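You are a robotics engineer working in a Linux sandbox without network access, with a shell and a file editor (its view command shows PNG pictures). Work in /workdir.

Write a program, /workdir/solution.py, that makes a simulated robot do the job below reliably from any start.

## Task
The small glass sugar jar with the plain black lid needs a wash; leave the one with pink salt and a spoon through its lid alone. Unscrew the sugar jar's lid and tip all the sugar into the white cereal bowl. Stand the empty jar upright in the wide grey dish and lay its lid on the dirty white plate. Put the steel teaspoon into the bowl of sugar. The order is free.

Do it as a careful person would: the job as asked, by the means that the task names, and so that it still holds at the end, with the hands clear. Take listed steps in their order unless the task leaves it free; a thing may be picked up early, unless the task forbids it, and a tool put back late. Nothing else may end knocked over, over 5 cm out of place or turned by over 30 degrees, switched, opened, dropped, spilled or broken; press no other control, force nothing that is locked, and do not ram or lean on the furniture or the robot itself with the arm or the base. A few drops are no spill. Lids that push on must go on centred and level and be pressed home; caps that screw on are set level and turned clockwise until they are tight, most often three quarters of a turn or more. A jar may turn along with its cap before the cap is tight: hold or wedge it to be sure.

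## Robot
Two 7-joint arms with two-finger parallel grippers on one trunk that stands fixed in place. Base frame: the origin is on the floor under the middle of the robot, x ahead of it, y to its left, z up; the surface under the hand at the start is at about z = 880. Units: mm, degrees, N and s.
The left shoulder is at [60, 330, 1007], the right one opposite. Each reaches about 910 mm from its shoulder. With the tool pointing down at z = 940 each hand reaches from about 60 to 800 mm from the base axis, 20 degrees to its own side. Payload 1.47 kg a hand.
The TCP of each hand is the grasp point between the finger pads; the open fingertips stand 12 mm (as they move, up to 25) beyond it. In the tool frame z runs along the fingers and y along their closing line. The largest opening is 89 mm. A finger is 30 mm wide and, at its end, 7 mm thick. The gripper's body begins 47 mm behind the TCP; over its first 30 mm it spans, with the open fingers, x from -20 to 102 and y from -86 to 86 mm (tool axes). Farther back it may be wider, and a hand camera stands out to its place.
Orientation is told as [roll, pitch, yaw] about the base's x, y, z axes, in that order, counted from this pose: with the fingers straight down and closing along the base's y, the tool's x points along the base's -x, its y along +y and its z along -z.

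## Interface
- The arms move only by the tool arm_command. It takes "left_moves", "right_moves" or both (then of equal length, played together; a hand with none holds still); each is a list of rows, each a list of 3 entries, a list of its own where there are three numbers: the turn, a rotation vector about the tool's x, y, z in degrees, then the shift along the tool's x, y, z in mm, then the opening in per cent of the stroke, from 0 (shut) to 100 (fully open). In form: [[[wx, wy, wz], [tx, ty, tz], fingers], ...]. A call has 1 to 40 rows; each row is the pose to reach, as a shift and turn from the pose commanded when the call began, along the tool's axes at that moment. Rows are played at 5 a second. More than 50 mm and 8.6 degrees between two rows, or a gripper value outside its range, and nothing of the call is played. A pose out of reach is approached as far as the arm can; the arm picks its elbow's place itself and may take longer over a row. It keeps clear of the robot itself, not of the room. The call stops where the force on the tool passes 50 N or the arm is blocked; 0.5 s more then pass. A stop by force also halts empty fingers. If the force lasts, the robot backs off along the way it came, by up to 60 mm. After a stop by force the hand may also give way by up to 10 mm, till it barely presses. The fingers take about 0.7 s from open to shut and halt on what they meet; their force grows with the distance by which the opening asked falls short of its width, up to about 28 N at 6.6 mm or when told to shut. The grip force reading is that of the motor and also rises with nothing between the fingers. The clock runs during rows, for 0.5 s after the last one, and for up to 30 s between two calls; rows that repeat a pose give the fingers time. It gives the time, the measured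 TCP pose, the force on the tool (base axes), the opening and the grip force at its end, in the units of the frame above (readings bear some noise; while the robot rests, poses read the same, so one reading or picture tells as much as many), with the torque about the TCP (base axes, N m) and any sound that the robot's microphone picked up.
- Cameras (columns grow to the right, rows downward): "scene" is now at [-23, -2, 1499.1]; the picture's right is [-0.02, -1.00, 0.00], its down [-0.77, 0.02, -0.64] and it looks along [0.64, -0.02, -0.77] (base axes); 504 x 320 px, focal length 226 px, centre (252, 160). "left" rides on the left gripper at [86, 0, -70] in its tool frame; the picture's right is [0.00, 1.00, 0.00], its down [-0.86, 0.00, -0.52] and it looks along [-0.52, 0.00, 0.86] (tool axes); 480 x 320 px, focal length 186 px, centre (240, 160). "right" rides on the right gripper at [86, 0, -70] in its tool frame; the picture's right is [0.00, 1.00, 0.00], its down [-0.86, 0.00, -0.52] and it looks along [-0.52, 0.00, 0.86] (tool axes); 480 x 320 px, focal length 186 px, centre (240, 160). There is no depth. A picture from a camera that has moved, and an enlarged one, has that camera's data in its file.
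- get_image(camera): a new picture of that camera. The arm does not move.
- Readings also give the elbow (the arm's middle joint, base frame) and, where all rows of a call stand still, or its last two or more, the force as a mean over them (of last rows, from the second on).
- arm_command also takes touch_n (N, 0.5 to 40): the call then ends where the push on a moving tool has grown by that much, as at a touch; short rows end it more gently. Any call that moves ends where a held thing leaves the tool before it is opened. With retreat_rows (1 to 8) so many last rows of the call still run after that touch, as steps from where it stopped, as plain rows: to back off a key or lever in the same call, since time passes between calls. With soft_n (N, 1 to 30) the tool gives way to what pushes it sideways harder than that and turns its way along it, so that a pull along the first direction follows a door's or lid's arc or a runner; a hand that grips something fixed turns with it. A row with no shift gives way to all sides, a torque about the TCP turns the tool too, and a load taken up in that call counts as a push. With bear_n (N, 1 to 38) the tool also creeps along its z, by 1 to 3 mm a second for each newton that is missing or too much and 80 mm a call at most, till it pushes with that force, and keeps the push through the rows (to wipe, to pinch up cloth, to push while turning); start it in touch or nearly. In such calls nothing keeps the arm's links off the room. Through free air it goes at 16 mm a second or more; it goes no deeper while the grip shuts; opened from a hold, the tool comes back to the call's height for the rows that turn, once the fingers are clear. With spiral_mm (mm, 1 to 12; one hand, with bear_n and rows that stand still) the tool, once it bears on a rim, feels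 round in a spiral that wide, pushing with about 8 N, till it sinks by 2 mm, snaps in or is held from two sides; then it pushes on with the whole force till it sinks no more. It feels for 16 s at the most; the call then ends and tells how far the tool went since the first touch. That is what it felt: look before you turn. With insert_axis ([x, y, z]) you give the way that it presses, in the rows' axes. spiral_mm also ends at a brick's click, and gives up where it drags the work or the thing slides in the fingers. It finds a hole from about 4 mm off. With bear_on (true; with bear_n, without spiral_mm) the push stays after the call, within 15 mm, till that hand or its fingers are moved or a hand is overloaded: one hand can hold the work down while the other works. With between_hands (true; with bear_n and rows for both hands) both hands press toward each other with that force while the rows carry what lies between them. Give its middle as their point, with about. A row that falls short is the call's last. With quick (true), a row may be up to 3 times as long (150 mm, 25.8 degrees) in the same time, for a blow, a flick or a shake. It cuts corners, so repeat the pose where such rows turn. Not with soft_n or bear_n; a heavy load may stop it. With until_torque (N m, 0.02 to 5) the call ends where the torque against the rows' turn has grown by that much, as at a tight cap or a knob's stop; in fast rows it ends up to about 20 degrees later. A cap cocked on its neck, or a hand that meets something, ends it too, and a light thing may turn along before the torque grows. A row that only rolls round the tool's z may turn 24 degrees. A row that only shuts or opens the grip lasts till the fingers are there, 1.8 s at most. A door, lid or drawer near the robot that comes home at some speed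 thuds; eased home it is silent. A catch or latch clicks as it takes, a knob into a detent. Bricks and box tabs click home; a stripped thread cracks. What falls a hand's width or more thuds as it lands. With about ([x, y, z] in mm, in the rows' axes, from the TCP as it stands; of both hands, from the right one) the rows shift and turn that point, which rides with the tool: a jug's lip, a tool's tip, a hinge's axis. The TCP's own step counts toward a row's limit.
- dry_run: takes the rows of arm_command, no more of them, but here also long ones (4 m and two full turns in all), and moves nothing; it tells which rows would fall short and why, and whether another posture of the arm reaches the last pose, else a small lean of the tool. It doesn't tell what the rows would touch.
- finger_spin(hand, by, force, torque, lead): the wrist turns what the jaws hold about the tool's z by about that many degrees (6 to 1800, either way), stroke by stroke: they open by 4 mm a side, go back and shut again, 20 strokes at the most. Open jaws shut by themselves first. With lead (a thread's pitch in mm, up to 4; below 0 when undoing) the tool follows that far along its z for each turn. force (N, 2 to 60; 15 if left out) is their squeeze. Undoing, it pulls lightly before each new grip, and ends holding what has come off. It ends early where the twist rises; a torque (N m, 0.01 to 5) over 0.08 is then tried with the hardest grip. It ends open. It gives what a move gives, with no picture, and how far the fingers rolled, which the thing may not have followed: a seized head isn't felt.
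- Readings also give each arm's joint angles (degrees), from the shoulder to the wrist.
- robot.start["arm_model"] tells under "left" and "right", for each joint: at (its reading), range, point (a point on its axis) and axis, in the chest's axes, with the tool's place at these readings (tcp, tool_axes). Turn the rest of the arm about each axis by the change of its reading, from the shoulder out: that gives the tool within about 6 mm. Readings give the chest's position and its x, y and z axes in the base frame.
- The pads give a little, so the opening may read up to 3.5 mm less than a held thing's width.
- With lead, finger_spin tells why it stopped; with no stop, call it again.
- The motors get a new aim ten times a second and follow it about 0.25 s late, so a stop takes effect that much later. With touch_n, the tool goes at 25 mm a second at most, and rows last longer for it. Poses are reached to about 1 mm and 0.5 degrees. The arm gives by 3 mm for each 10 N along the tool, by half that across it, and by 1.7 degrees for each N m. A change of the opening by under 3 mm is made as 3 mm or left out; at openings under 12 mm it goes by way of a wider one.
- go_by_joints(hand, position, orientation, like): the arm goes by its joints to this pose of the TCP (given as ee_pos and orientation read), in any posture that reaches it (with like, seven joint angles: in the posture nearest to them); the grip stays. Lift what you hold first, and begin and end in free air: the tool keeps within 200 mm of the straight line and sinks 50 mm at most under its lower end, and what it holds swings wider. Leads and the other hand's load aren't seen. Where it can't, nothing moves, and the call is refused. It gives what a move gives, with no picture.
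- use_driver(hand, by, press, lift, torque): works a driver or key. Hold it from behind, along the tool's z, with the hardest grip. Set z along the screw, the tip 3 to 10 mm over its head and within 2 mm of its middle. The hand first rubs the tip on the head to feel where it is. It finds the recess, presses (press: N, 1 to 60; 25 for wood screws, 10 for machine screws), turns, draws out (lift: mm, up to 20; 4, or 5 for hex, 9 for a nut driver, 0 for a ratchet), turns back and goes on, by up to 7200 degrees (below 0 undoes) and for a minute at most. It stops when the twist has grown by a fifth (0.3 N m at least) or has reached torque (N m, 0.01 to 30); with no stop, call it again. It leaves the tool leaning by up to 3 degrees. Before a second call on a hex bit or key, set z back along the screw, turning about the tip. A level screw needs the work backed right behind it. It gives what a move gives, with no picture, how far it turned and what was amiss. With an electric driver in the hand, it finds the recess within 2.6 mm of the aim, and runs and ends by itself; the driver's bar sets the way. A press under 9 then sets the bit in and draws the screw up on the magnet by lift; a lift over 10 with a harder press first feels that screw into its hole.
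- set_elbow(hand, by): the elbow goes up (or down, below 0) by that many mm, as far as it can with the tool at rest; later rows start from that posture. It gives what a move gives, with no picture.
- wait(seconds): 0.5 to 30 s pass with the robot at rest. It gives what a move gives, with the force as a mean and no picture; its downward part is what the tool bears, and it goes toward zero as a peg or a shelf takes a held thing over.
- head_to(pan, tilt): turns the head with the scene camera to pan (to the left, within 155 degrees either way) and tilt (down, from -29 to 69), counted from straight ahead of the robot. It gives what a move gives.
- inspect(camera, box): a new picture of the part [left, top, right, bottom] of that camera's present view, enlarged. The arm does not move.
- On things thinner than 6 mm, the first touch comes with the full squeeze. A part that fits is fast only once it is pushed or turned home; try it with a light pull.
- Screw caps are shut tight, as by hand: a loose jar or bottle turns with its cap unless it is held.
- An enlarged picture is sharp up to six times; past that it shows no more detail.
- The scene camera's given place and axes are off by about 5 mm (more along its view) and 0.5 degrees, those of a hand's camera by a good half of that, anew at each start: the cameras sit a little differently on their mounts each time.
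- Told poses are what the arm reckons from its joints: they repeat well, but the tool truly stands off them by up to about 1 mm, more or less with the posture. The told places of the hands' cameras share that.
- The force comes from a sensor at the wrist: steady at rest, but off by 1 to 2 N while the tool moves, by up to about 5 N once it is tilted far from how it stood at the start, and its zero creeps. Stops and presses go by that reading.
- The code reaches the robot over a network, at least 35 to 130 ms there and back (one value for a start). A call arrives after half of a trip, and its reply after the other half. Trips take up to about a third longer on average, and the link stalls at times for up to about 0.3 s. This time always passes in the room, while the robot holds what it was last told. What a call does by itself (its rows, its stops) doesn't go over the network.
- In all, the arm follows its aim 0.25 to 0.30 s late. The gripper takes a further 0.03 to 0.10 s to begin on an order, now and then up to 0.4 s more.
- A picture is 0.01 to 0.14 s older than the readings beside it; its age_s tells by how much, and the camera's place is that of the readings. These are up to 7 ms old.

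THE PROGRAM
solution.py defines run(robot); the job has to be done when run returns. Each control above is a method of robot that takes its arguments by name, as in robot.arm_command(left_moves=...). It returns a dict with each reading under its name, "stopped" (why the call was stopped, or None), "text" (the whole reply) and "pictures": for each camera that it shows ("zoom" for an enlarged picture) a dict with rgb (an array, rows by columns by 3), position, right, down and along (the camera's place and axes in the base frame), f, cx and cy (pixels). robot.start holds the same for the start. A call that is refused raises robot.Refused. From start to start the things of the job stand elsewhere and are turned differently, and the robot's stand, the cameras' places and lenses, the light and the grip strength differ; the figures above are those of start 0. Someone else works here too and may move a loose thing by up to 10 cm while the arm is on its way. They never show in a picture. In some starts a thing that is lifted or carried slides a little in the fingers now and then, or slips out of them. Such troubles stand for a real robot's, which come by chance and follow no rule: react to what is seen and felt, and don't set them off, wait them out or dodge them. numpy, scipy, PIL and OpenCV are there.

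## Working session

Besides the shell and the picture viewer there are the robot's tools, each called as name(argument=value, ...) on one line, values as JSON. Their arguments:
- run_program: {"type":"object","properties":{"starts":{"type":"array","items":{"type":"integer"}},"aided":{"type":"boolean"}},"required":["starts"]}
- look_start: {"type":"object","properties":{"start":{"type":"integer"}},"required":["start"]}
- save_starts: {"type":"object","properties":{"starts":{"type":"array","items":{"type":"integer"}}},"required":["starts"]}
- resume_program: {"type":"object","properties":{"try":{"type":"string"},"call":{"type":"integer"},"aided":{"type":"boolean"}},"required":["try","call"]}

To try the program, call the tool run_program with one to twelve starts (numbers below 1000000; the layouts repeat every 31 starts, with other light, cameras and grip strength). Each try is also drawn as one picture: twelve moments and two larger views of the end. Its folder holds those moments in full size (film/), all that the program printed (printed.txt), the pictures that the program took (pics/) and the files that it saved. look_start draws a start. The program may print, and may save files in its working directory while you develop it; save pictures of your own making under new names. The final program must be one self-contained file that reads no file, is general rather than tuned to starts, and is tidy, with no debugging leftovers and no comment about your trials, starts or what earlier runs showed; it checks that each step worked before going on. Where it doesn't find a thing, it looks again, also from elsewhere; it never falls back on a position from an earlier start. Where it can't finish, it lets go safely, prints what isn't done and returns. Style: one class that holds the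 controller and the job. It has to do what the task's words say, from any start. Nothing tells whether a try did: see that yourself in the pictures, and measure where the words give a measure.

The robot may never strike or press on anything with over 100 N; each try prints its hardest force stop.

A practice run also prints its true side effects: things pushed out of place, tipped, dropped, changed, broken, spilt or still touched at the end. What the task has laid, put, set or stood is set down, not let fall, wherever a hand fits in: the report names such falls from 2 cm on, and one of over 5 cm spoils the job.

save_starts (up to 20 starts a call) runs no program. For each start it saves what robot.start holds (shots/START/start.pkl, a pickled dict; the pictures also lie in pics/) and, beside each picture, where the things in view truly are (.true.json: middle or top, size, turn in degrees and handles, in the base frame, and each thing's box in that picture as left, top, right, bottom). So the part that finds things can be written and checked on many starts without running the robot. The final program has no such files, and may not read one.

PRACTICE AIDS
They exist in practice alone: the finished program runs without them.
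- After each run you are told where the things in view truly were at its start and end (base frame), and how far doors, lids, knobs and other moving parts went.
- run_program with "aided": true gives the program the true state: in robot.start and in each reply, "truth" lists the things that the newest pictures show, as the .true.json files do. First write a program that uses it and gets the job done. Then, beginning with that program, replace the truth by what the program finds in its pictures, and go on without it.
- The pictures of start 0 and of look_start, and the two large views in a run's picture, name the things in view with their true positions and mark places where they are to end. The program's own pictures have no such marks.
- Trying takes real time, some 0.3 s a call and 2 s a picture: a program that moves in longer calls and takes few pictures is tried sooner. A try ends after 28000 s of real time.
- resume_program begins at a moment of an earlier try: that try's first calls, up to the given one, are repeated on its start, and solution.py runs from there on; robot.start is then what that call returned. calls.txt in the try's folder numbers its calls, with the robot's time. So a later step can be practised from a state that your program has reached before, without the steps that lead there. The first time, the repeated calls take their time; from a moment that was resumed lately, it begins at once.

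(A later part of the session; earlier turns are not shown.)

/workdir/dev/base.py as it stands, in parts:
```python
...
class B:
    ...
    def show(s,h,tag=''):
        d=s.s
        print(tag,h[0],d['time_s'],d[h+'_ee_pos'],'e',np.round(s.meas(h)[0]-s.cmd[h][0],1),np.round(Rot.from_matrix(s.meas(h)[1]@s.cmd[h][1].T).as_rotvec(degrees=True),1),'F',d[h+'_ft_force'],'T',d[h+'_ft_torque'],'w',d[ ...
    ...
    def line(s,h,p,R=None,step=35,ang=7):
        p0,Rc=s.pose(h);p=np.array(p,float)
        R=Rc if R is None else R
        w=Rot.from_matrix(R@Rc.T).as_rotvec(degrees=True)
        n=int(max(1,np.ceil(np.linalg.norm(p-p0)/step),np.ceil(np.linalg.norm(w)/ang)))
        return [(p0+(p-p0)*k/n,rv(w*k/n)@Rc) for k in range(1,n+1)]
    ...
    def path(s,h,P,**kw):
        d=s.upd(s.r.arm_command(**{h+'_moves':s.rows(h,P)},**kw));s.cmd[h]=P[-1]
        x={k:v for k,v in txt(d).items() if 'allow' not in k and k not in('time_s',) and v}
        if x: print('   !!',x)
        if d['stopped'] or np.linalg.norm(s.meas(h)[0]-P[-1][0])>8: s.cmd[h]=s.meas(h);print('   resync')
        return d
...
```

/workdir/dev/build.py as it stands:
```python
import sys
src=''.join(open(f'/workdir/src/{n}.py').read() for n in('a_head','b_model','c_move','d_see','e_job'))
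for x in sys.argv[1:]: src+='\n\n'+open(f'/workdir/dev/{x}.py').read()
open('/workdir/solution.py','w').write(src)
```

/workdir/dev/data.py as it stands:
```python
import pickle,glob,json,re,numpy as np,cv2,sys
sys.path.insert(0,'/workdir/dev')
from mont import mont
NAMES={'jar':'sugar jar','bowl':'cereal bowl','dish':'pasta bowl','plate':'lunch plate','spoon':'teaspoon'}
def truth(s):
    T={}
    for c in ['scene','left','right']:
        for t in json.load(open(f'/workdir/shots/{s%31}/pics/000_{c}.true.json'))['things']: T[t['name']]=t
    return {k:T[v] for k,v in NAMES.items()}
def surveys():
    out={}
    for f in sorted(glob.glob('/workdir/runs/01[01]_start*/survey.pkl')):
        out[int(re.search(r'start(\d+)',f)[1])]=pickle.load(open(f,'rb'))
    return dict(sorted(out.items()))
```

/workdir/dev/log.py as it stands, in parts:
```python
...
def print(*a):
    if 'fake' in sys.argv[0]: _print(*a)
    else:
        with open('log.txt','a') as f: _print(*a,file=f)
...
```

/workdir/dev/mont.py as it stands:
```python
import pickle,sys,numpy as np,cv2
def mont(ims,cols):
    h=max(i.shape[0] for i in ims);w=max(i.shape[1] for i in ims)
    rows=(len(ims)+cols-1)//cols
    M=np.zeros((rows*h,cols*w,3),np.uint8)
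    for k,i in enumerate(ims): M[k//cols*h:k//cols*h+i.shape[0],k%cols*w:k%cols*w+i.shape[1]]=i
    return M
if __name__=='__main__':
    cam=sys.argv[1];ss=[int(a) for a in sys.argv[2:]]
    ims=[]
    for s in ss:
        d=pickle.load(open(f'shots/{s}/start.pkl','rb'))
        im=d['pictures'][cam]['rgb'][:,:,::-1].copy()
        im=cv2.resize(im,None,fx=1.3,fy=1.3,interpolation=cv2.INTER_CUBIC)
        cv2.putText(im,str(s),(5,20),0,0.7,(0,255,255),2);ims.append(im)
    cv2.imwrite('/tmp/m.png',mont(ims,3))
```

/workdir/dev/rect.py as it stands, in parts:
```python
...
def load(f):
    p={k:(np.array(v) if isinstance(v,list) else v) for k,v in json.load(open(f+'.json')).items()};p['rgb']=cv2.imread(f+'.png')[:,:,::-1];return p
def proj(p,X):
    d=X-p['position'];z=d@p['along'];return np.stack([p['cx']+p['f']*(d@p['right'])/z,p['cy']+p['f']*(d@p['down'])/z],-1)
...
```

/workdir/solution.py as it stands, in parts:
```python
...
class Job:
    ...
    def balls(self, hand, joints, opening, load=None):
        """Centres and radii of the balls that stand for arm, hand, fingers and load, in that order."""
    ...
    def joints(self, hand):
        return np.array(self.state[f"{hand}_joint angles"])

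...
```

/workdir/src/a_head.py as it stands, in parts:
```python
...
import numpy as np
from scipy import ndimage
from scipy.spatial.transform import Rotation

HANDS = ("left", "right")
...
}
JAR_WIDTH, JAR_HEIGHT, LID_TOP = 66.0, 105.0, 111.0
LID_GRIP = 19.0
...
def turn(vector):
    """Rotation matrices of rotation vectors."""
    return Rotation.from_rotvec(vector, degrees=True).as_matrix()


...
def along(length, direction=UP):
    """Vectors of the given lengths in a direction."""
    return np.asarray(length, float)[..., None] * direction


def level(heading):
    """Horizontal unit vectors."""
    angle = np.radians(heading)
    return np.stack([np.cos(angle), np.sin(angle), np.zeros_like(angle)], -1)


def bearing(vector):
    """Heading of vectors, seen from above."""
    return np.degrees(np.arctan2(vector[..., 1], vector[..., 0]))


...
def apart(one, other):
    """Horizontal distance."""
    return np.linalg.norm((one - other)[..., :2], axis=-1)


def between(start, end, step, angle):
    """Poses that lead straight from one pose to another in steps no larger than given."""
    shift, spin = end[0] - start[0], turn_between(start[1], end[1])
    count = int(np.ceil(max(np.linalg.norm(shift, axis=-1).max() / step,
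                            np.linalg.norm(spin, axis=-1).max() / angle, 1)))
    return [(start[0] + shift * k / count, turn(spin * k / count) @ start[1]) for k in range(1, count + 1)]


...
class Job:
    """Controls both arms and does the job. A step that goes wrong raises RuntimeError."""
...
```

View /tmp/m.png

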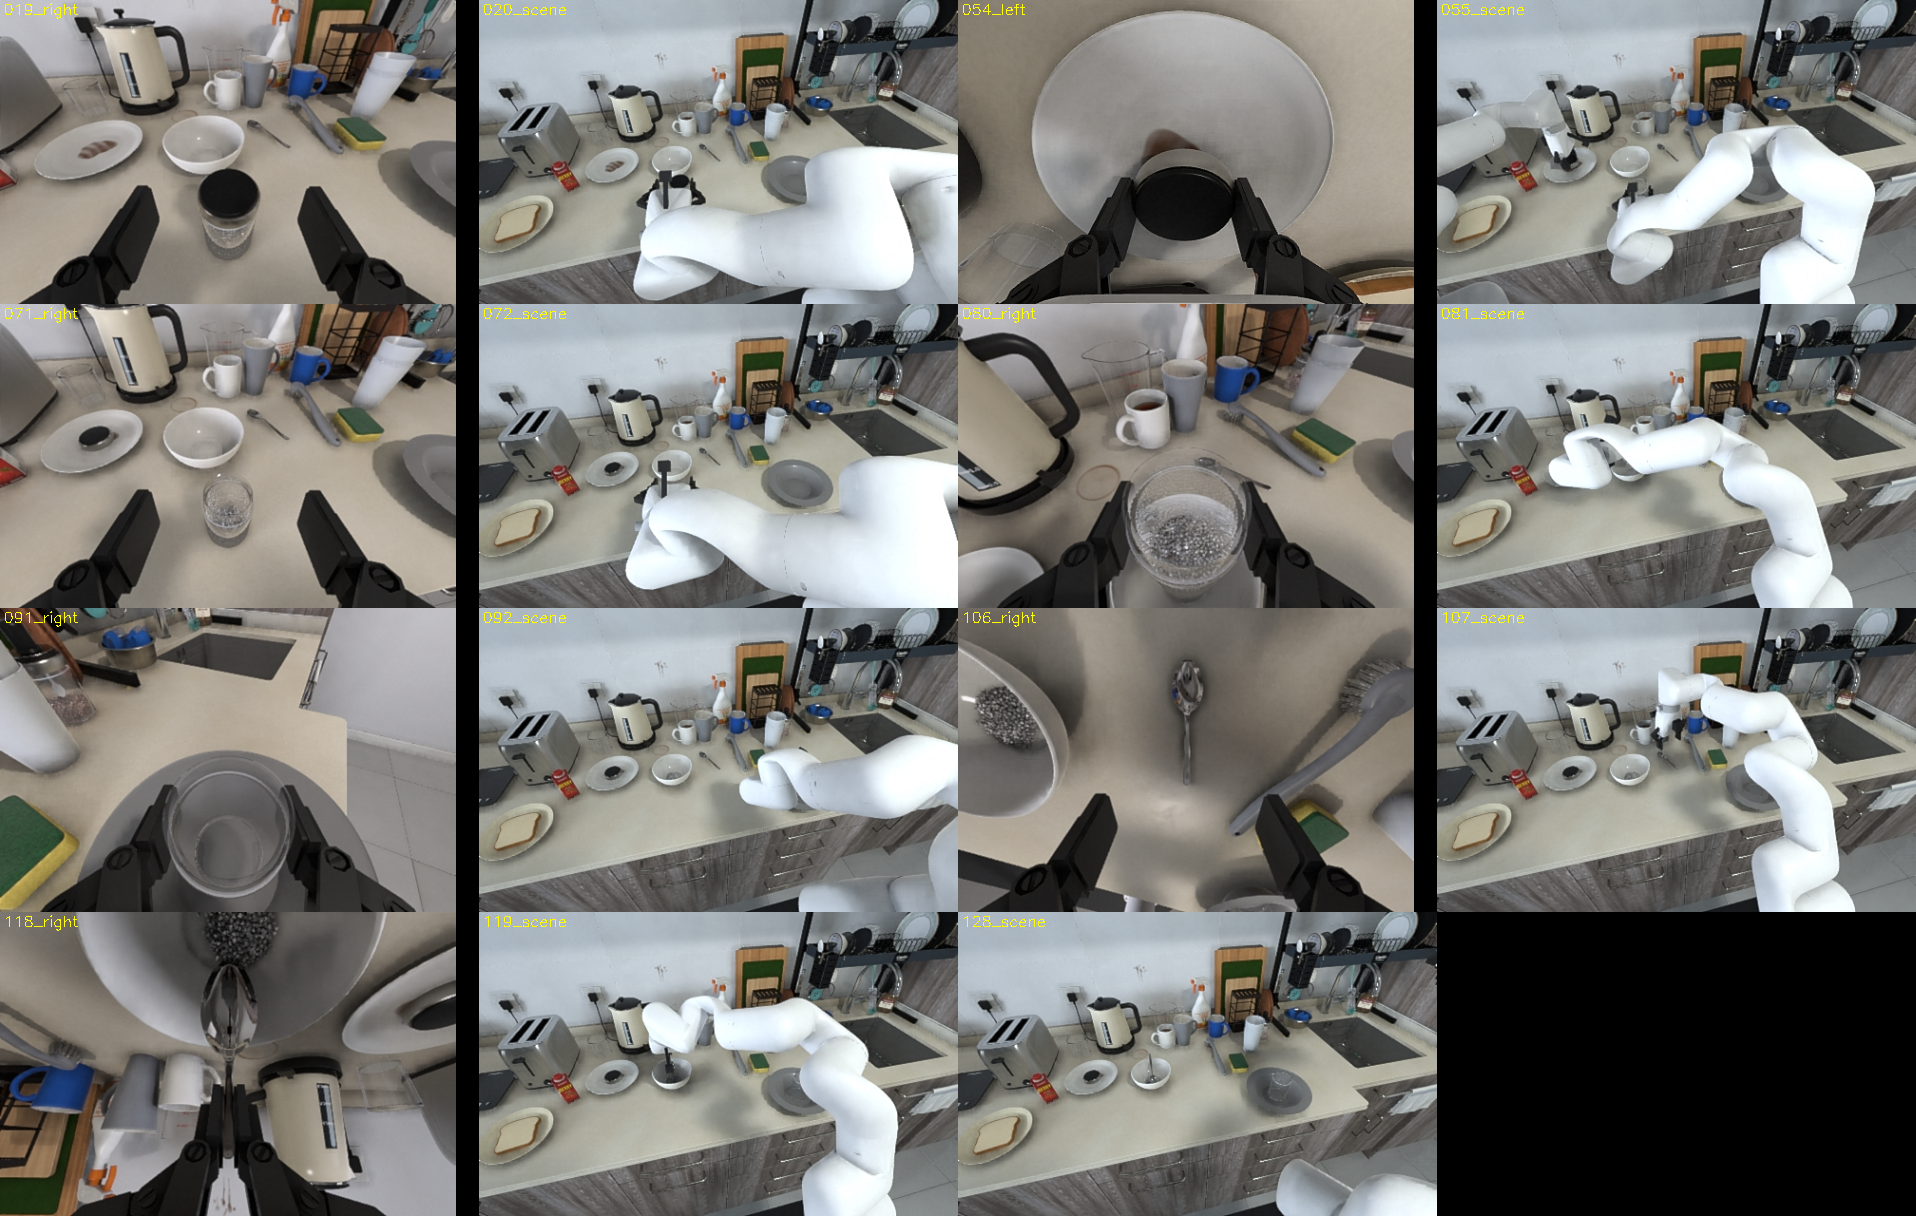

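```bash
cd /workdir && grep -n -A28 "grip right\|grip left" runs/014_start3/log.txt | grep -v plan | sed -n 1,45p | cut -c1-200; echo; for r in 014_start5 014_start30 013_start9; do grep -E " (shift|unscrew|grip) " runs/$r/log.txt | cut -c1-170 | head -12; echo; done
```

```text
27:    32.9 grip right [628.0, -78.6, 956.9] F [-0.6, -2.2, 4.5] T [-0.21, 0.55, 0.13] w 65.6 27.4 
28-        inhand jar [-21.7, -0.3, 11.4] 0 65.6
29-    33.9 lift_jar right [627.4, -78.9, 979.2] F [-0.2, -1.1, 2.4] T [-0.21, 0.54, 0.12] w 65.6 28.2 
31-        inhand jar [-21.7, -0.9, 10.8] 0 65.6
32-    37.1 approach right [478.0, -83.6, 979.0] F [0.9, -1.9, 3.8] T [-0.62, 0.43, 0.21] w 65.6 27.3 
33-      use None/r:0 [61.7, 60.5, 0.0, -7.2] [-28, 20, 30, 146, -67, -56, 11]
34-        inhand jar [-21.4, -0.8, 11.9] 0 65.6
35-    38.0 set_down right [478.4, -83.5, 979.0] F [0.8, -2.1, 3.8] T [-0.61, 0.43, 0.22] w 65.6 27.9 
36-        inhand jar [-21.0, -0.3, 11.5] 0 65.6
37-    40.1 set_down right [478.1, -83.0, 956.5] F [1.0, -1.8, 5.3] T [-0.64, 0.44, 0.22] w 65.6 27.3 touch
38-    41.2 release right [478.2, -83.0, 956.6] F [0.8, -2.0, 5.5] T [-0.59, 0.41, 0.21] w 88.8 0.0 
39-    43.2 stand_jar right [450.1, -137.3, 1067.9] F [0.9, -2.1, 5.1] T [-0.52, 0.39, 0.22] w 88.8 0.0 
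40-    44.0 release right [450.2, -137.2, 1067.6] F [0.8, -2.0, 5.2] T [-0.55, 0.4, 0.21] w 88.8 0.1 
42-      route right 3 [38, 47, 42]
43-    51.6 approach right [416.3, -59.9, 1046.8] F [-1.5, 0.0, 2.4] T [0.1, 0.31, 0.08] w 88.8 0.0 
44-      use jar/r:1 [-17.8, 62.8] [-9, 18, 69, 141, -105, 89, 145]
45-    54.1 hold_jar right [476.7, -77.8, 936.8] F [-1.4, 0.0, 2.5] T [0.09, 0.32, 0.08] w 88.8 0.0 
46:    55.8 grip right [476.6, -77.9, 936.7] F [-1.4, 0.0, 2.6] T [0.1, 0.35, 0.09] w 65.6 28.5 
48-      route left 1 [70]
49-    61.8 approach left [479.0, -77.3, 1091.4] F [0.6, 0.2, 0.2] T [-0.03, 0.09, 0.0] w 88.8 0.0 
50-      use None/l:2 [-45.5, 89.8, 2.4] [24, 24, 26, 78, -11, 80, -13]
51-    63.2 unscrew left [481.2, -78.5, 1026.4] F [0.5, -0.1, 0.0] T [0.02, 0.07, 0.0] w 88.8 0.2 
52-    64.3 unscrew left [481.1, -78.7, 991.0] F [0.5, 0.2, 0.1] T [-0.02, 0.07, 0.0] w 88.8 0.0 
53:    66.0 grip left [480.7, -78.8, 991.5] F [0.9, 0.6, 0.4] T [0.01, 0.22, -0.02] w 66.7 27.4 
54-    69.0 unscrew left [481.4, -77.8, 992.5] F [3.3, 0.3, -0.1] T [0.15, 0.0, 0.01] w 65.6 24.8 
55-    69.9 shift left [481.5, -77.4, 992.9] F [5.0, 0.7, -2.4] T [0.37, 0.33, 0.07] w 65.6 24.8 
56-        inhand lid [-2.7, -0.6, 11.2] 2 65.6
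57-Trying again: the left hand fell short: out of reach.
58-        inhand lid [-2.8, -0.0, 10.7] 3 65.6
59-    74.3 release right [478.4, -73.7, 961.6] F [-1.5, 0.0, 2.8] T [0.11, 0.37, 0.09] w 88.8 0.1 
60-        inhand lid [-3.0, -0.2, 10.9] 3 65.6
61-    75.5 shift right [462.2, -72.9, 989.4] F [-1.3, -0.3, 2.6] T [0.1, 0.34, 0.1] w 88.8 0.0 
62-!! MOVED jar [480.0, -79.0, 970.0] [473.0, -88.0, 977.0] t 76.8 hand dist before [61, 27] after [68, 71] ['run', 'back_off', 'shift', 'g', 'move']
63-        inhand lid [-2.9, 0.4, 11.0] 2 65.6
64-    76.8 shift right [437.5, -83.6, 1026.5] F [6.2, 11.0, -5.4] T [-0.25, 0.53, 0.15] w 88.8 0.4 
65-      route right 3 [78, 44, 54]
66-!! swing failed right [0.0, -21.1, 57.1, 145.0, -80.9, 58.4, 130.8] [-78.4, -26.6, 1.4, 158.5, -51.2, 92.4, 99.3] 
67-      route right 3 [63, 40, 59]
68-!! MOVED jar [473.0, -88.0, 977.0] [466.0, -118.0, 985.0] t 79.0 hand dist before [60, 61] after [75, 76] ['park', 'travel', '<genexpr>', 'g', 'swing']
69-!! stopped stopped (left hand): the force on the tool passed its limit at 60 N (the readings are from after the stop) (hand on the other arm); the commanded pose is now the measured one
70-!! key 79.0 stops so far 1, the hardest at 60 N
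71-        inhand lid [-2.5, -0.1, 11.2] 3 65.6
72-Trying again: the right arm was stopped: stopped (left hand): the force on the tool passed its limit at 60 N (the readings are from after the stop) (hand on the other arm); the commanded pose is no
73-!! key 79.9 stops so far 1, the hardest at 60 N
74-        inhand lid [-3.1, -0.1, 11.3] 4 65.6

    26.4 grip right [463.6, -5.7, 936.5] F [0.4, -1.6, -0.3] T [0.15, -0.08, 0.31] w 65.2 28.0 
    32.1 unscrew left [467.1, -6.8, 1025.3] F [0.2, 0.0, 0.1] T [-0.01, 0.03, 0.01] w 88.9 0.1 
    33.2 unscrew left [466.9, -6.4, 991.3] F [0.1, 0.1, -0.1] T [-0.03, 0.01, 0.0] w 88.9 0.1 
    35.0 grip left [467.4, -6.2, 991.6] F [-1.7, 2.5, 3.6] T [0.12, -0.28, 0.01] w 67.0 27.8 
    38.0 unscrew left [467.9, -6.1, 992.7] F [2.5, -1.2, 1.1] T [0.03, 0.13, 0.0] w 65.5 25.4 
    38.9 shift left [467.6, -5.9, 993.5] F [0.8, 0.2, -4.1] T [-0.22, -0.45, -0.05] w 65.5 25.4 
    39.7 shift left [467.8, -6.4, 992.5] F [1.5, 1.1, 4.5] T [0.42, 0.48, 0.04] w 65.5 24.8 
    42.7 unscrew left [467.7, -6.3, 992.0] F [0.0, 0.0, 0.3] T [0.01, 0.03, 0.0] w 88.9 0.0 
    44.5 grip left [467.9, -6.8, 992.2] F [1.8, 0.1, 2.6] T [-0.03, 0.47, -0.03] w 65.9 27.7 
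    47.5 unscrew left [467.4, -6.5, 993.1] F [1.4, -0.5, 4.3] T [0.35, 0.37, 0.01] w 65.9 27.5 
    48.4 shift left [467.6, -6.0, 994.1] F [3.3, -1.5, -2.2] T [0.13, 0.26, 0.05] w 65.9 27.8 
    49.4 shift left [467.6, -6.4, 993.1] F [0.4, 1.1, 6.4] T [0.31, 0.55, 0.03] w 65.9 27.4 

    32.5 grip left [319.2, -108.2, 957.8] F [-0.3, 0.5, 0.3] T [0.02, 0.02, 0.03] w 66.4 27.3 
    63.2 grip right [495.5, -40.1, 936.6] F [0.0, 0.1, 0.2] T [-0.03, 0.08, 0.04] w 65.6 28.3 
    69.2 unscrew left [499.6, -39.8, 1027.2] F [-0.1, -0.1, 0.3] T [0.02, -0.02, -0.01] w 88.8 0.0 
    70.3 unscrew left [499.9, -39.9, 991.2] F [-0.1, 0.2, 0.1] T [-0.04, 0.0, 0.0] w 88.8 0.1 
    72.0 grip left [500.4, -39.7, 991.6] F [0.2, 2.1, 0.2] T [0.08, -0.06, -0.01] w 68.0 27.7 
    75.0 unscrew left [500.1, -40.1, 992.7] F [-0.5, -0.3, 0.2] T [0.07, -0.01, -0.06] w 68.0 27.8 
    75.8 shift left [500.6, -39.1, 994.2] F [2.3, -1.1, -4.5] T [0.06, -0.09, 0.01] w 68.0 27.7 
    77.3 shift left [499.8, -39.5, 992.9] F [3.1, -1.0, 2.8] T [0.36, 0.27, -0.06] w 68.0 27.5 
    81.3 unscrew left [499.2, -39.9, 991.5] F [0.0, -0.2, 0.2] T [0.02, -0.01, 0.0] w 88.8 0.0 
    83.1 grip left [500.0, -39.3, 992.2] F [1.3, 1.5, 0.0] T [0.1, -0.18, 0.05] w 68.0 28.2 
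    86.1 unscrew left [499.2, -39.7, 993.1] F [0.2, -0.7, 1.7] T [0.0, -0.01, 0.0] w 68.0 27.7 
    86.9 shift left [499.9, -39.9, 997.3] F [0.3, -0.6, -0.2] T [0.0, -0.01, 0.0] w 68.0 27.4 

grep: runs/013_start9/log.txt: No such file or directory
```

```bash
cd /workdir && python - <<'E'
import re
s=open('src/a_head.py').read()
s=s.replace("from scipy import ndimage\n","from scipy import ndimage, signal\n")
open('src/a_head.py','w').write(s)
E
cat > src/d_see.py <<'E'

    # ------------------------------------------------------------------ seeing

    def view(self, picture, camera):
        """A picture as layers of lightness, warmth, redness and freedom from the robot's own parts."""
        position, axes = np.array(picture["position"]), np.array([picture[key] for key in ("right", "down", "along")])
        red, green, blue = np.log(picture["rgb"].astype(np.float32) + 8).transpose(2, 0, 1)
        rows, columns = np.mgrid[2:red.shape[0]:4, 2:red.shape[1]:4]
        rays = np.dstack([columns - picture["cx"], rows - picture["cy"], np.full(rows.shape, picture["f"])]) @ axes
        rays /= np.linalg.norm(rays, axis=2, keepdims=True)
        free = np.ones(rows.shape, bool)
        for hand in HANDS:
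            centres, radii = self.balls(hand, self.joints(hand), self.state[f"{hand}_width"], self.held[hand])
            offsets, radii = centres[0] - position, radii + (2 if hand == camera else 12)
            slack = np.sum(offsets ** 2, 1) - radii ** 2
            free &= ~np.any(rays @ offsets[slack > 400].T > np.sqrt(slack[slack > 400]), 2)
        free = cv2.resize(free.astype(np.float32), red.shape[::-1])
        free[:2] = free[-2:] = free[:, :2] = free[:, -2:] = 0
        return SimpleNamespace(position=position, axes=axes, f=picture["f"], middle=(picture["cx"], picture["cy"]),
                               layers=np.dstack([(red + green + blue) / 3, (red + green) / 2 - blue, red - green, free]))

    @staticmethod
    def project(view, points):
        """Column and row at which points show in a view."""
        local = (points - view.position) @ view.axes.T
        return (view.f * local[..., :2] / np.maximum(local[..., 2:], 1) + view.middle - 0.5).astype(np.float32)

    def flatten(self, view, points):
        """The layers of a view at a level grid of points, and the size of its pixels there in cells."""
        size = np.linalg.norm(points - view.position, axis=-1) / view.f / CELL
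        layers = cv2.GaussianBlur(view.layers, (0, 0), np.clip(0.4 / size.min(), 0.3, 2))
        *layers, free = cv2.remap(layers, self.project(view, points), None, cv2.INTER_LINEAR).transpose(2, 0, 1)
        return *layers, ndimage.minimum_filter(free, 5) > 0.9, np.maximum(size, 1)
E
cat > dev/sv.py <<'E'
import sys,time;sys.path[:0]=['/workdir','/workdir/dev']
import solution as S
from solution import *
from data import *
S.CELL=CELL=2.5
class R: pass
def job(d):
    r=R();r.start=d['start'];return S.Job(r)
def views(j,pics):
    V=[]
    for p in pics:
        for h in HANDS: j.state[h+'_joint angles']=p['q'][h]
        v=j.view(p,p['cam']);v.rgb=p['rgb'];v.cam=p['cam'];V.append(v)
    return V
def overlay(v):
    im=v.rgb[:,:,::-1].copy();m=(v.layers[...,3]>.5).astype(np.uint8)
    cv2.drawContours(im,cv2.findContours(m,cv2.RETR_LIST,cv2.CHAIN_APPROX_NONE)[0],-1,(0,0,255),1);return im
E
python dev/build.py && python - <<'E'
import sys;sys.path.insert(0,'dev')
from sv import *
D=surveys();ims=[]
for s in (93,120,104):
    j=job(D[s]);V=views(j,D[s]['pics']);ims+=[overlay(V[i]) for i in (0,3,6)]
cv2.imwrite('/tmp/m.png',mont(ims,3))
E
```

```text
(no output)
```

View /tmp/m.png

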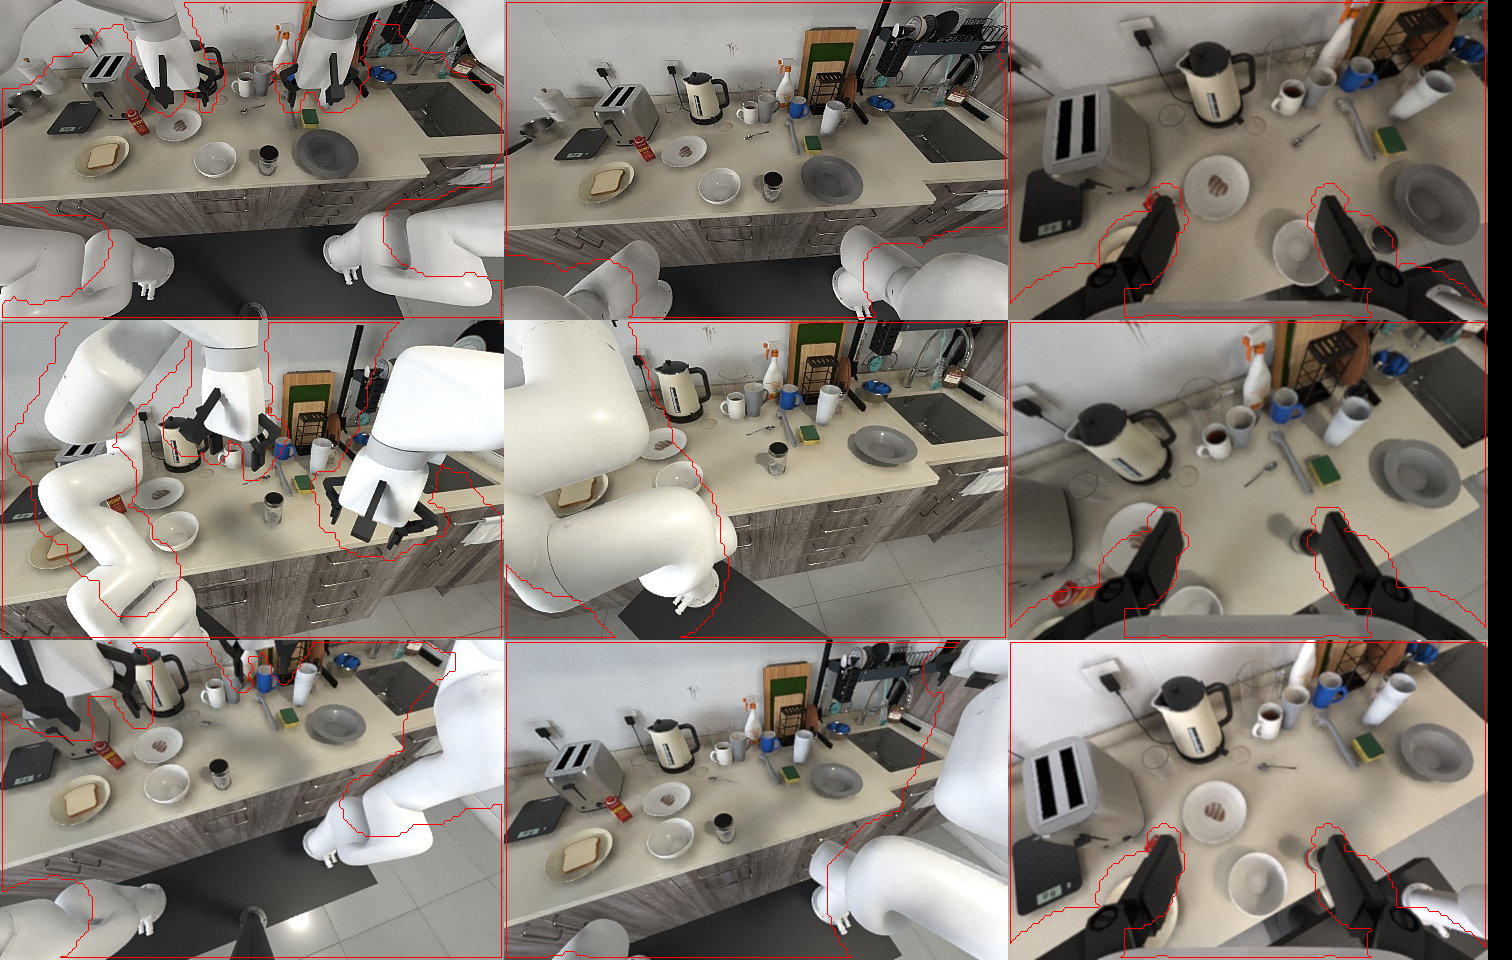

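```bash
cd /workdir && python - <<'E'
import sys;sys.path.insert(0,'dev')
from sv import *
from rect import load,proj
D=surveys();ims=[]
def crop(p,t,z=886):
    a=np.arange(-100,100,.5);b=np.arange(-40,40,.5)
    X=np.array(t['centre'][:2]+[z])+along(a[None,:]+0*b[:,None],level(t['yaw']))+along(b[:,None]+0*a[None,:],level(t['yaw']-90))
    uv=proj({k:np.array(v) for k,v in p.items() if k in('position','right','down','along','f','cx','cy')},X).astype(np.float32)-.5
    im=cv2.remap(np.ascontiguousarray(p['rgb'][:,:,::-1]),uv,None,cv2.INTER_CUBIC)
    for x in range(-80,81,20): cv2.line(im,(200+2*x,0),(200+2*x,6),(0,0,255),1)
    cv2.line(im,(0,80),(10,80),(0,0,255),1)
    return im
for r,s in (('014_start5',5),('014_start30',30),('014_start12',12),('014_start27',27),('013_start1',1),('013_start4',4),('013_start13',13),('014_start2',2)):
    fs=sorted(glob.glob(f'runs/{r}/pics/*_left.png')+glob.glob(f'runs/{r}/pics/*_right.png'))
    ims.append(crop(load(fs[-2][:-4]),truth(s)['spoon']))
for s in (93,94,97,104,120,123):
    for i in (3,4,6,7): ims.append(crop(D[s]['pics'][i],truth(s)['spoon']))
cv2.imwrite('/tmp/m.png',mont(ims,4))
E
```

```text
(no output)
```

View /tmp/m.png

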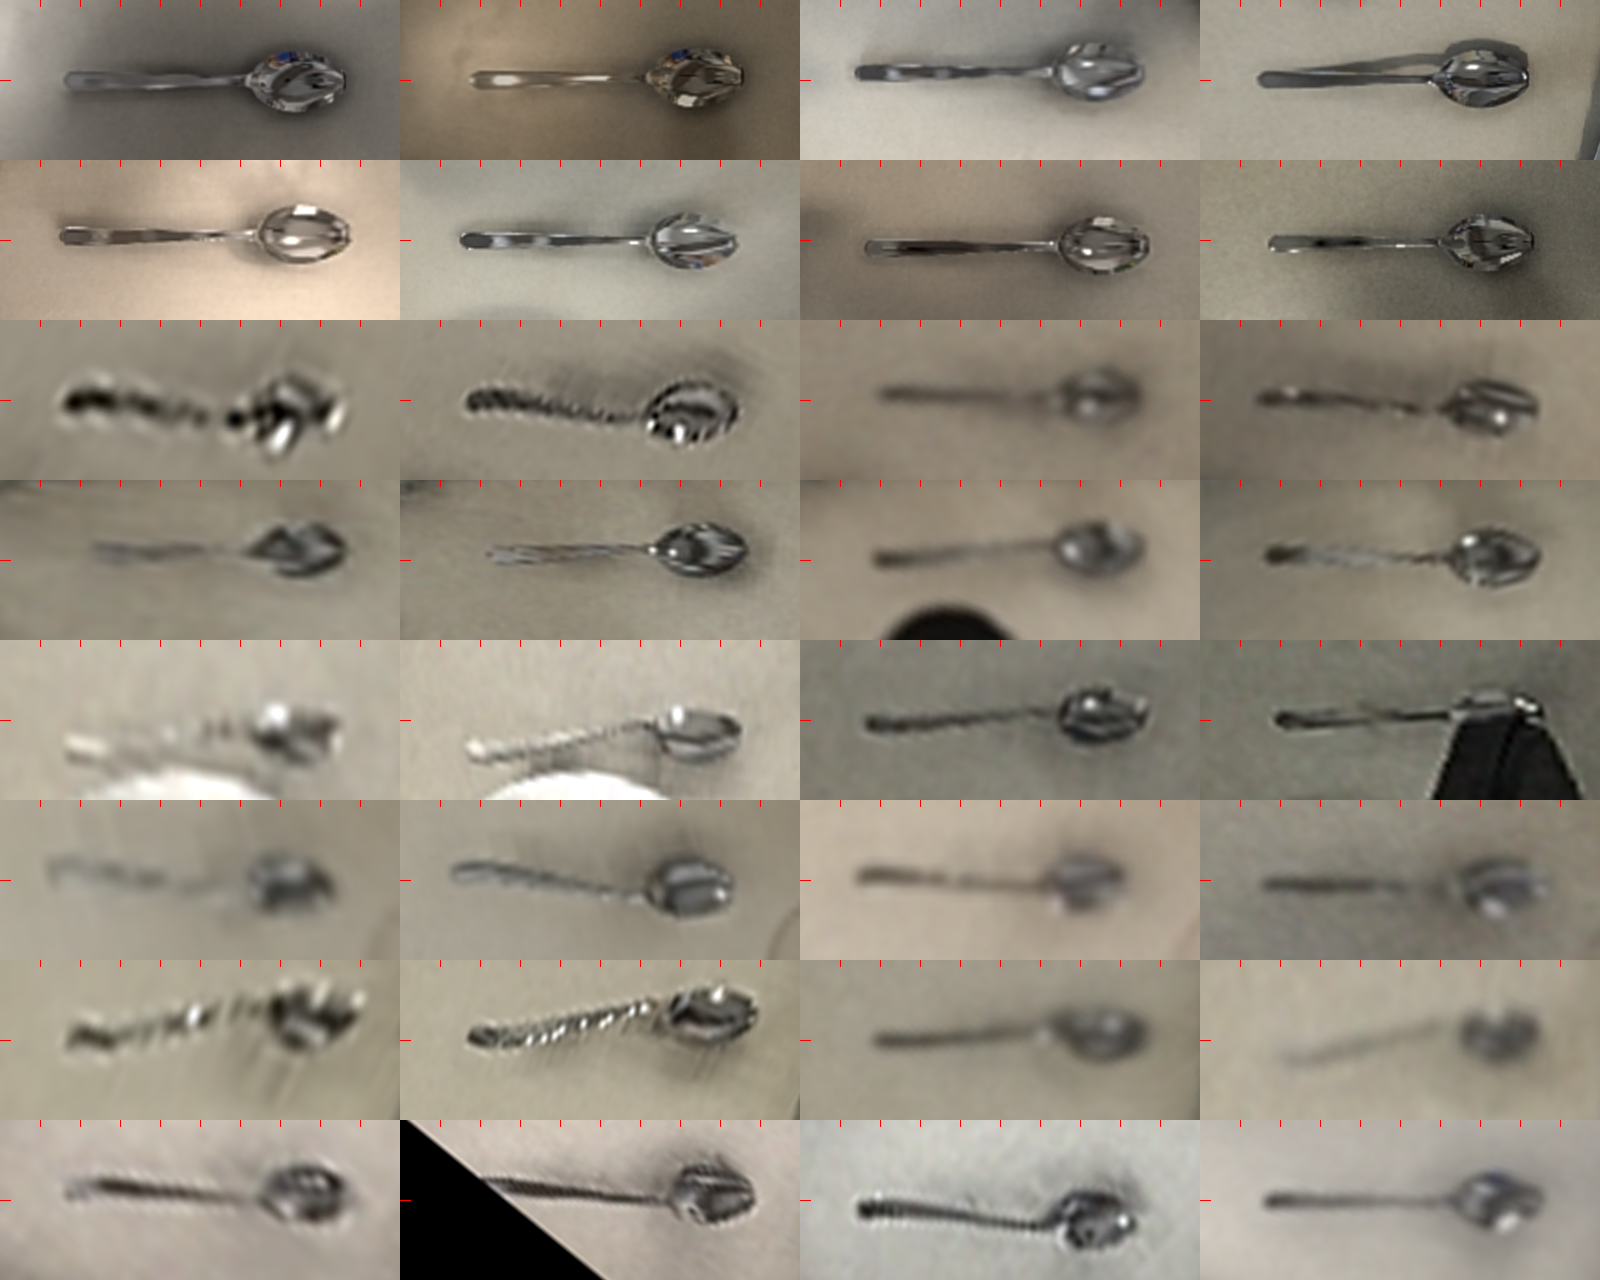

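```bash
cd /workdir && cat >> src/d_see.py <<'E'

    @staticmethod
    def gather(image, pattern):
        """Weighted mean of an image under a pattern, for every place of the pattern."""
        pattern = (pattern / np.abs(pattern).sum()).astype(np.float32)
        return cv2.filter2D(image.astype(np.float32), -1, pattern, borderType=cv2.BORDER_CONSTANT)

    def match_round(self, name, view, points):
        """How well a round thing would fit a view at each point, and how much of it would show."""
        radius, height = OUTLINES[name]
        light, warm, _, free, size = self.flatten(view, points + along(height))
        offsets = square(radius + 25) @ (1, 1j, 0)
        out, outward = np.abs(offsets) - radius, np.exp(1j * np.angle(offsets))
        ring = np.exp(-(out / 2) ** 2 / 2)

        def round_edge(slope, power):
            pattern = ring * outward ** power
            return 2 / np.pi * (self.gather(slope.real * free, pattern.real) + self.gather(slope.imag * free, pattern.imag))

        slope = size * (ndimage.gaussian_filter(light, 0.8, (1, 0)) + 1j * ndimage.gaussian_filter(light, 0.8, (0, 1)))
        edge = round_edge(slope ** 2 / (np.abs(slope) ** 2 + 0.012 ** 2), 2)
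        seen = self.gather(free, ring)
        if name == "open jar":
            return edge, seen

        def contrast(layer, inner):
            means = [self.gather(layer * free, zone) / (self.gather(free, zone) + 1e-3) for zone in ((out > 6) & (out < 22), inner)]
            return means[0] - means[1]

        if name in ("jar", "lid"):
            tone = contrast(light, out < -4) / 1.2
        else:
            tone = contrast(warm, (out < -5) & (out > -35)) / 0.07
        return edge * np.clip(tone, 0, 1), seen

    def match_spoon(self, view, points):
        """The same for the spoon, for each of the headings."""
        light, warm, _, free, size = self.flatten(view, points + along(8))

        def stand_out(layer, unit):
            coded = np.clip(128 + (layer - np.median(layer[free])) * 8 / unit, 0, 255).astype(np.uint8)
            return (coded.astype(float) - cv2.medianBlur(coded, 25)) / 8

        odd = stand_out(light, 0.1) ** 2 + np.minimum(0, stand_out(cv2.GaussianBlur(warm, (0, 0), 1), 0.04)) ** 2
        odd = free * odd / (1 + odd)
        fits = []
        for heading in HEADINGS:
            x, y, _ = (square(100) @ turn(along(heading))).transpose(2, 0, 1)
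            head = np.hypot((x - 47) / 1.5, y)
            handle = np.hypot(np.maximum(0, np.abs(x + 27) - 42), y)
            around = (head > 21) & (handle > 11)
            parts = [self.gather(odd, inner) - 1.3 * self.gather(odd, around & outer)
                     for inner, outer in ((head < 14, head < 30), (np.exp(-(handle / 3) ** 2), handle < 22))]
            fits.append(np.sqrt(np.prod(np.maximum(0, parts), 0)))
        return np.array(fits), self.gather(free, np.linalg.norm(square(60), axis=2) < 60)

    def find(self, name, views, centre, span):
        """The best fit for a thing within span of a place: its score, its foot and its heading."""
        points = centre + square(span + 25 + (OUTLINES[name][0] if name in OUTLINES else 70))
        total, weight, fits = 0.0, 0.3, []
        for view in views:
            if not self.flatten(view, points)[3].any():
                continue
            fit, seen = self.match_spoon(view, points) if name == "spoon" else self.match_round(name, view, points)
            fit = fit.reshape(-1, *seen.shape)
            doubt = 2 + np.linalg.norm(view.position - centre) / 100
            slack = 2 * int(doubt / CELL) + 1
            total = total + ndimage.maximum_filter(fit, (3, slack, slack), mode=("wrap", "constant", "constant"))
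            weight = weight + seen
            fits.append((fit, doubt))
        score = np.max(total, 0) / weight * (np.abs(points - centre).max(2) <= span)
        best = points.reshape(-1, 3)[score.argmax()]
        places, headings, weights = [], [], []
        for fit, doubt in fits:
            fit = fit * (apart(points, best) < 1.5 * doubt + 3)
            index, *cell = np.unravel_index(fit.argmax(), fit.shape)
            near = np.maximum(0, fit[index] - 0.85 * fit.max()) + 1e-12 * (points == best).all(2)
            places.append(np.tensordot(near, points, 2) / near.sum())
            headings.append(level(HEADINGS[index]))
            weights.append(fit.max() ** 3 / doubt ** 2 + 1e-12)
        return SimpleNamespace(score=score.max(), place=np.average(places, 0, weights), heading=bearing(np.average(headings, 0, weights)),
                               map=score, points=points, places=places, each=[w for w in weights])
E
python - <<'E'
s=open('/workdir/src/a_head.py').read()
s=s.replace('''JAR_WIDTH, JAR_HEIGHT''','''# What is looked for: radius and height of a thing's round outline, and the headings of the spoon.
OUTLINES = {"bowl": (74, 68), "dish": (114, 45), "plate": (99, 20), "jar": (33, 110), "lid": (33, 19), "open jar": (31, 105)}
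HEADINGS = np.arange(0.0, 360, 6)
CELL = 2.5
JAR_WIDTH, JAR_HEIGHT''',1)
s=s.replace('''def between(''','''def square(span, cell=CELL):
    """A level grid of offsets that reaches so far to each side."""
    steps = np.arange(-(span // cell), span // cell + 1) * cell
    return np.dstack(np.meshgrid(steps, steps, 0.0, indexing="ij"))


def between(''',1)
open('/workdir/src/a_head.py','w').write(s)
E
cat > dev/t4.py <<'E'
from sv import *
D=surveys();names=sys.argv[1].split(',');idx=eval(sys.argv[2])
for s,d in D.items():
    j=job(d);V=views(j,d['pics']);T=truth(s);out=[];t0=time.time()
    c=np.array([0,0,880.])+520*level(j.ahead)
    for n in names:
        f=j.find(n,[V[i] for i in idx],c,620);t=np.array(T[n]['centre'],float)
        far=(f.map*(apart(f.points,t)>45));k=far.argmax()
        out.append('%s %.2f/%.2f e%4.1f'%(n,f.score,far.max(),apart(f.place,t))+(' h%3.0f'%((f.heading-T[n]['yaw']+180)%360-180)+str(f.points.reshape(-1,3)[k][:2]) if n=='spoon' else ''))
    print(s,' | '.join(out),'%.0fs'%(time.time()-t0),flush=True)
E
python dev/build.py && cd dev && timeout 550 python t4.py jar,bowl,dish,plate 3,6,7
```

```text
93 jar 0.91/0.42 e 1.0 | bowl 0.60/0.33 e 1.2 | dish 0.73/0.35 e 2.2 | plate 0.74/0.36 e 1.9 2s
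94 jar 0.77/0.48 e 5.5 | bowl 0.45/0.33 e 6.5 | dish 0.73/0.39 e 4.9 | plate 0.72/0.32 e 4.9 2s
95 jar 0.76/0.41 e 2.5 | bowl 0.76/0.37 e 3.9 | dish 0.69/0.36 e 4.3 | plate 0.80/0.28 e 2.7 2s
96 jar 0.69/0.44 e 5.4 | bowl 0.51/0.35 e14.4 | dish 0.63/0.29 e 5.6 | plate 0.69/0.28 e 7.6 2s
97 jar 0.77/0.48 e 8.0 | bowl 0.80/0.41 e 2.2 | dish 0.67/0.36 e 4.6 | plate 0.70/0.31 e 3.7 2s
98 jar 0.82/0.44 e 5.1 | bowl 0.72/0.33 e 4.4 | dish 0.74/0.45 e 5.8 | plate 0.73/0.29 e 5.0 2s
101 jar 0.81/0.42 e 1.4 | bowl 0.71/0.49 e 5.0 | dish 0.70/0.33 e 2.1 | plate 0.72/0.28 e 4.3 2s
102 jar 0.81/0.37 e 1.9 | bowl 0.69/0.26 e 5.0 | dish 0.65/0.39 e 8.6 | plate 0.72/0.33 e 4.4 2s
104 jar 0.67/0.60 e 5.4 | bowl 0.46/0.40 e 4.0 | dish 0.76/0.32 e 4.3 | plate 0.76/0.32 e 2.5 2s
105 jar 0.83/0.50 e 0.7 | bowl 0.57/0.35 e 1.2 | dish 0.73/0.47 e 2.1 | plate 0.73/0.35 e 3.0 2s
106 jar 0.83/0.40 e 2.5 | bowl 0.69/0.32 e 2.3 | dish 0.68/0.46 e 2.0 | plate 0.77/0.33 e 1.4 2s
108 jar 0.78/0.41 e 3.8 | bowl 0.63/0.28 e 2.2 | dish 0.72/0.33 e 3.4 | plate 0.75/0.36 e 2.5 2s
112 jar 0.75/0.44 e 8.5 | bowl 0.57/0.30 e 4.7 | dish 0.64/0.38 e12.8 | plate 0.78/0.31 e 6.3 2s
117 jar 0.80/0.40 e 3.6 | bowl 0.45/0.44 e 1.5 | dish 0.69/0.52 e 3.3 | plate 0.81/0.27 e 1.1 2s
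119 jar 0.68/0.44 e 3.8 | bowl 0.82/0.50 e 0.6 | dish 0.74/0.30 e 1.6 | plate 0.78/0.29 e 2.0 2s
120 jar 0.88/0.53 e 5.6 | bowl 0.49/0.34 e 6.5 | dish 0.77/0.50 e 5.0 | plate 0.78/0.39 e 7.3 2s
121 jar 0.77/0.35 e 3.9 | bowl 0.69/0.27 e 1.9 | dish 0.67/0.35 e 1.6 | plate 0.74/0.31 e 1.1 2s
122 jar 0.76/0.63 e 1.3 | bowl 0.79/0.45 e 1.1 | dish 0.74/0.35 e 1.3 | plate 0.76/0.29 e 2.7 2s
123 jar 0.77/0.49 e 2.4 | bowl 0.57/0.32 e 2.8 | dish 0.72/0.32 e 2.9 | plate 0.74/0.32 e 2.0 2s
```

```bash
cd /workdir/dev && cat > t5.py <<'E'
from sv import *
D=surveys();ims=[]
def crop(j,v,p,n):
    r,h=OUTLINES[n];X=np.array([p[0],p[1],880+h])-square(r+40,(r+40)/95)
    im=cv2.remap(np.ascontiguousarray(v.rgb[:,:,::-1]),j.project(v,X),None,cv2.INTER_CUBIC)
    for a in range(0,360,15): cv2.circle(im,(int(95+95*r/(r+40)*np.cos(np.radians(a))+.5),int(95+95*r/(r+40)*np.sin(np.radians(a))+.5)),0,(0,0,255),1)
    return im
for s,n in eval(sys.argv[1]):
    d=D[s];j=job(d);V=views(j,d['pics']);V=[V[i] for i in (3,6,7)];t=np.array(truth(s)[n]['centre'],float)
    f=j.find(n,V,np.array([0,0,880.])+520*level(j.ahead),620);p=f.points.reshape(-1,3)[(f.map*(apart(f.points,t)>45)).argmax()]
    ims+=[crop(j,v,t,n) for v in V]+[crop(j,v,p,n) for v in V]
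cv2.imwrite('/tmp/m.png',mont(ims,6))
E
python t5.py "[(94,'bowl'),(104,'bowl'),(117,'bowl'),(101,'bowl'),(104,'jar'),(122,'jar'),(120,'jar'),(117,'dish')]"
```

```text
(no output)
```

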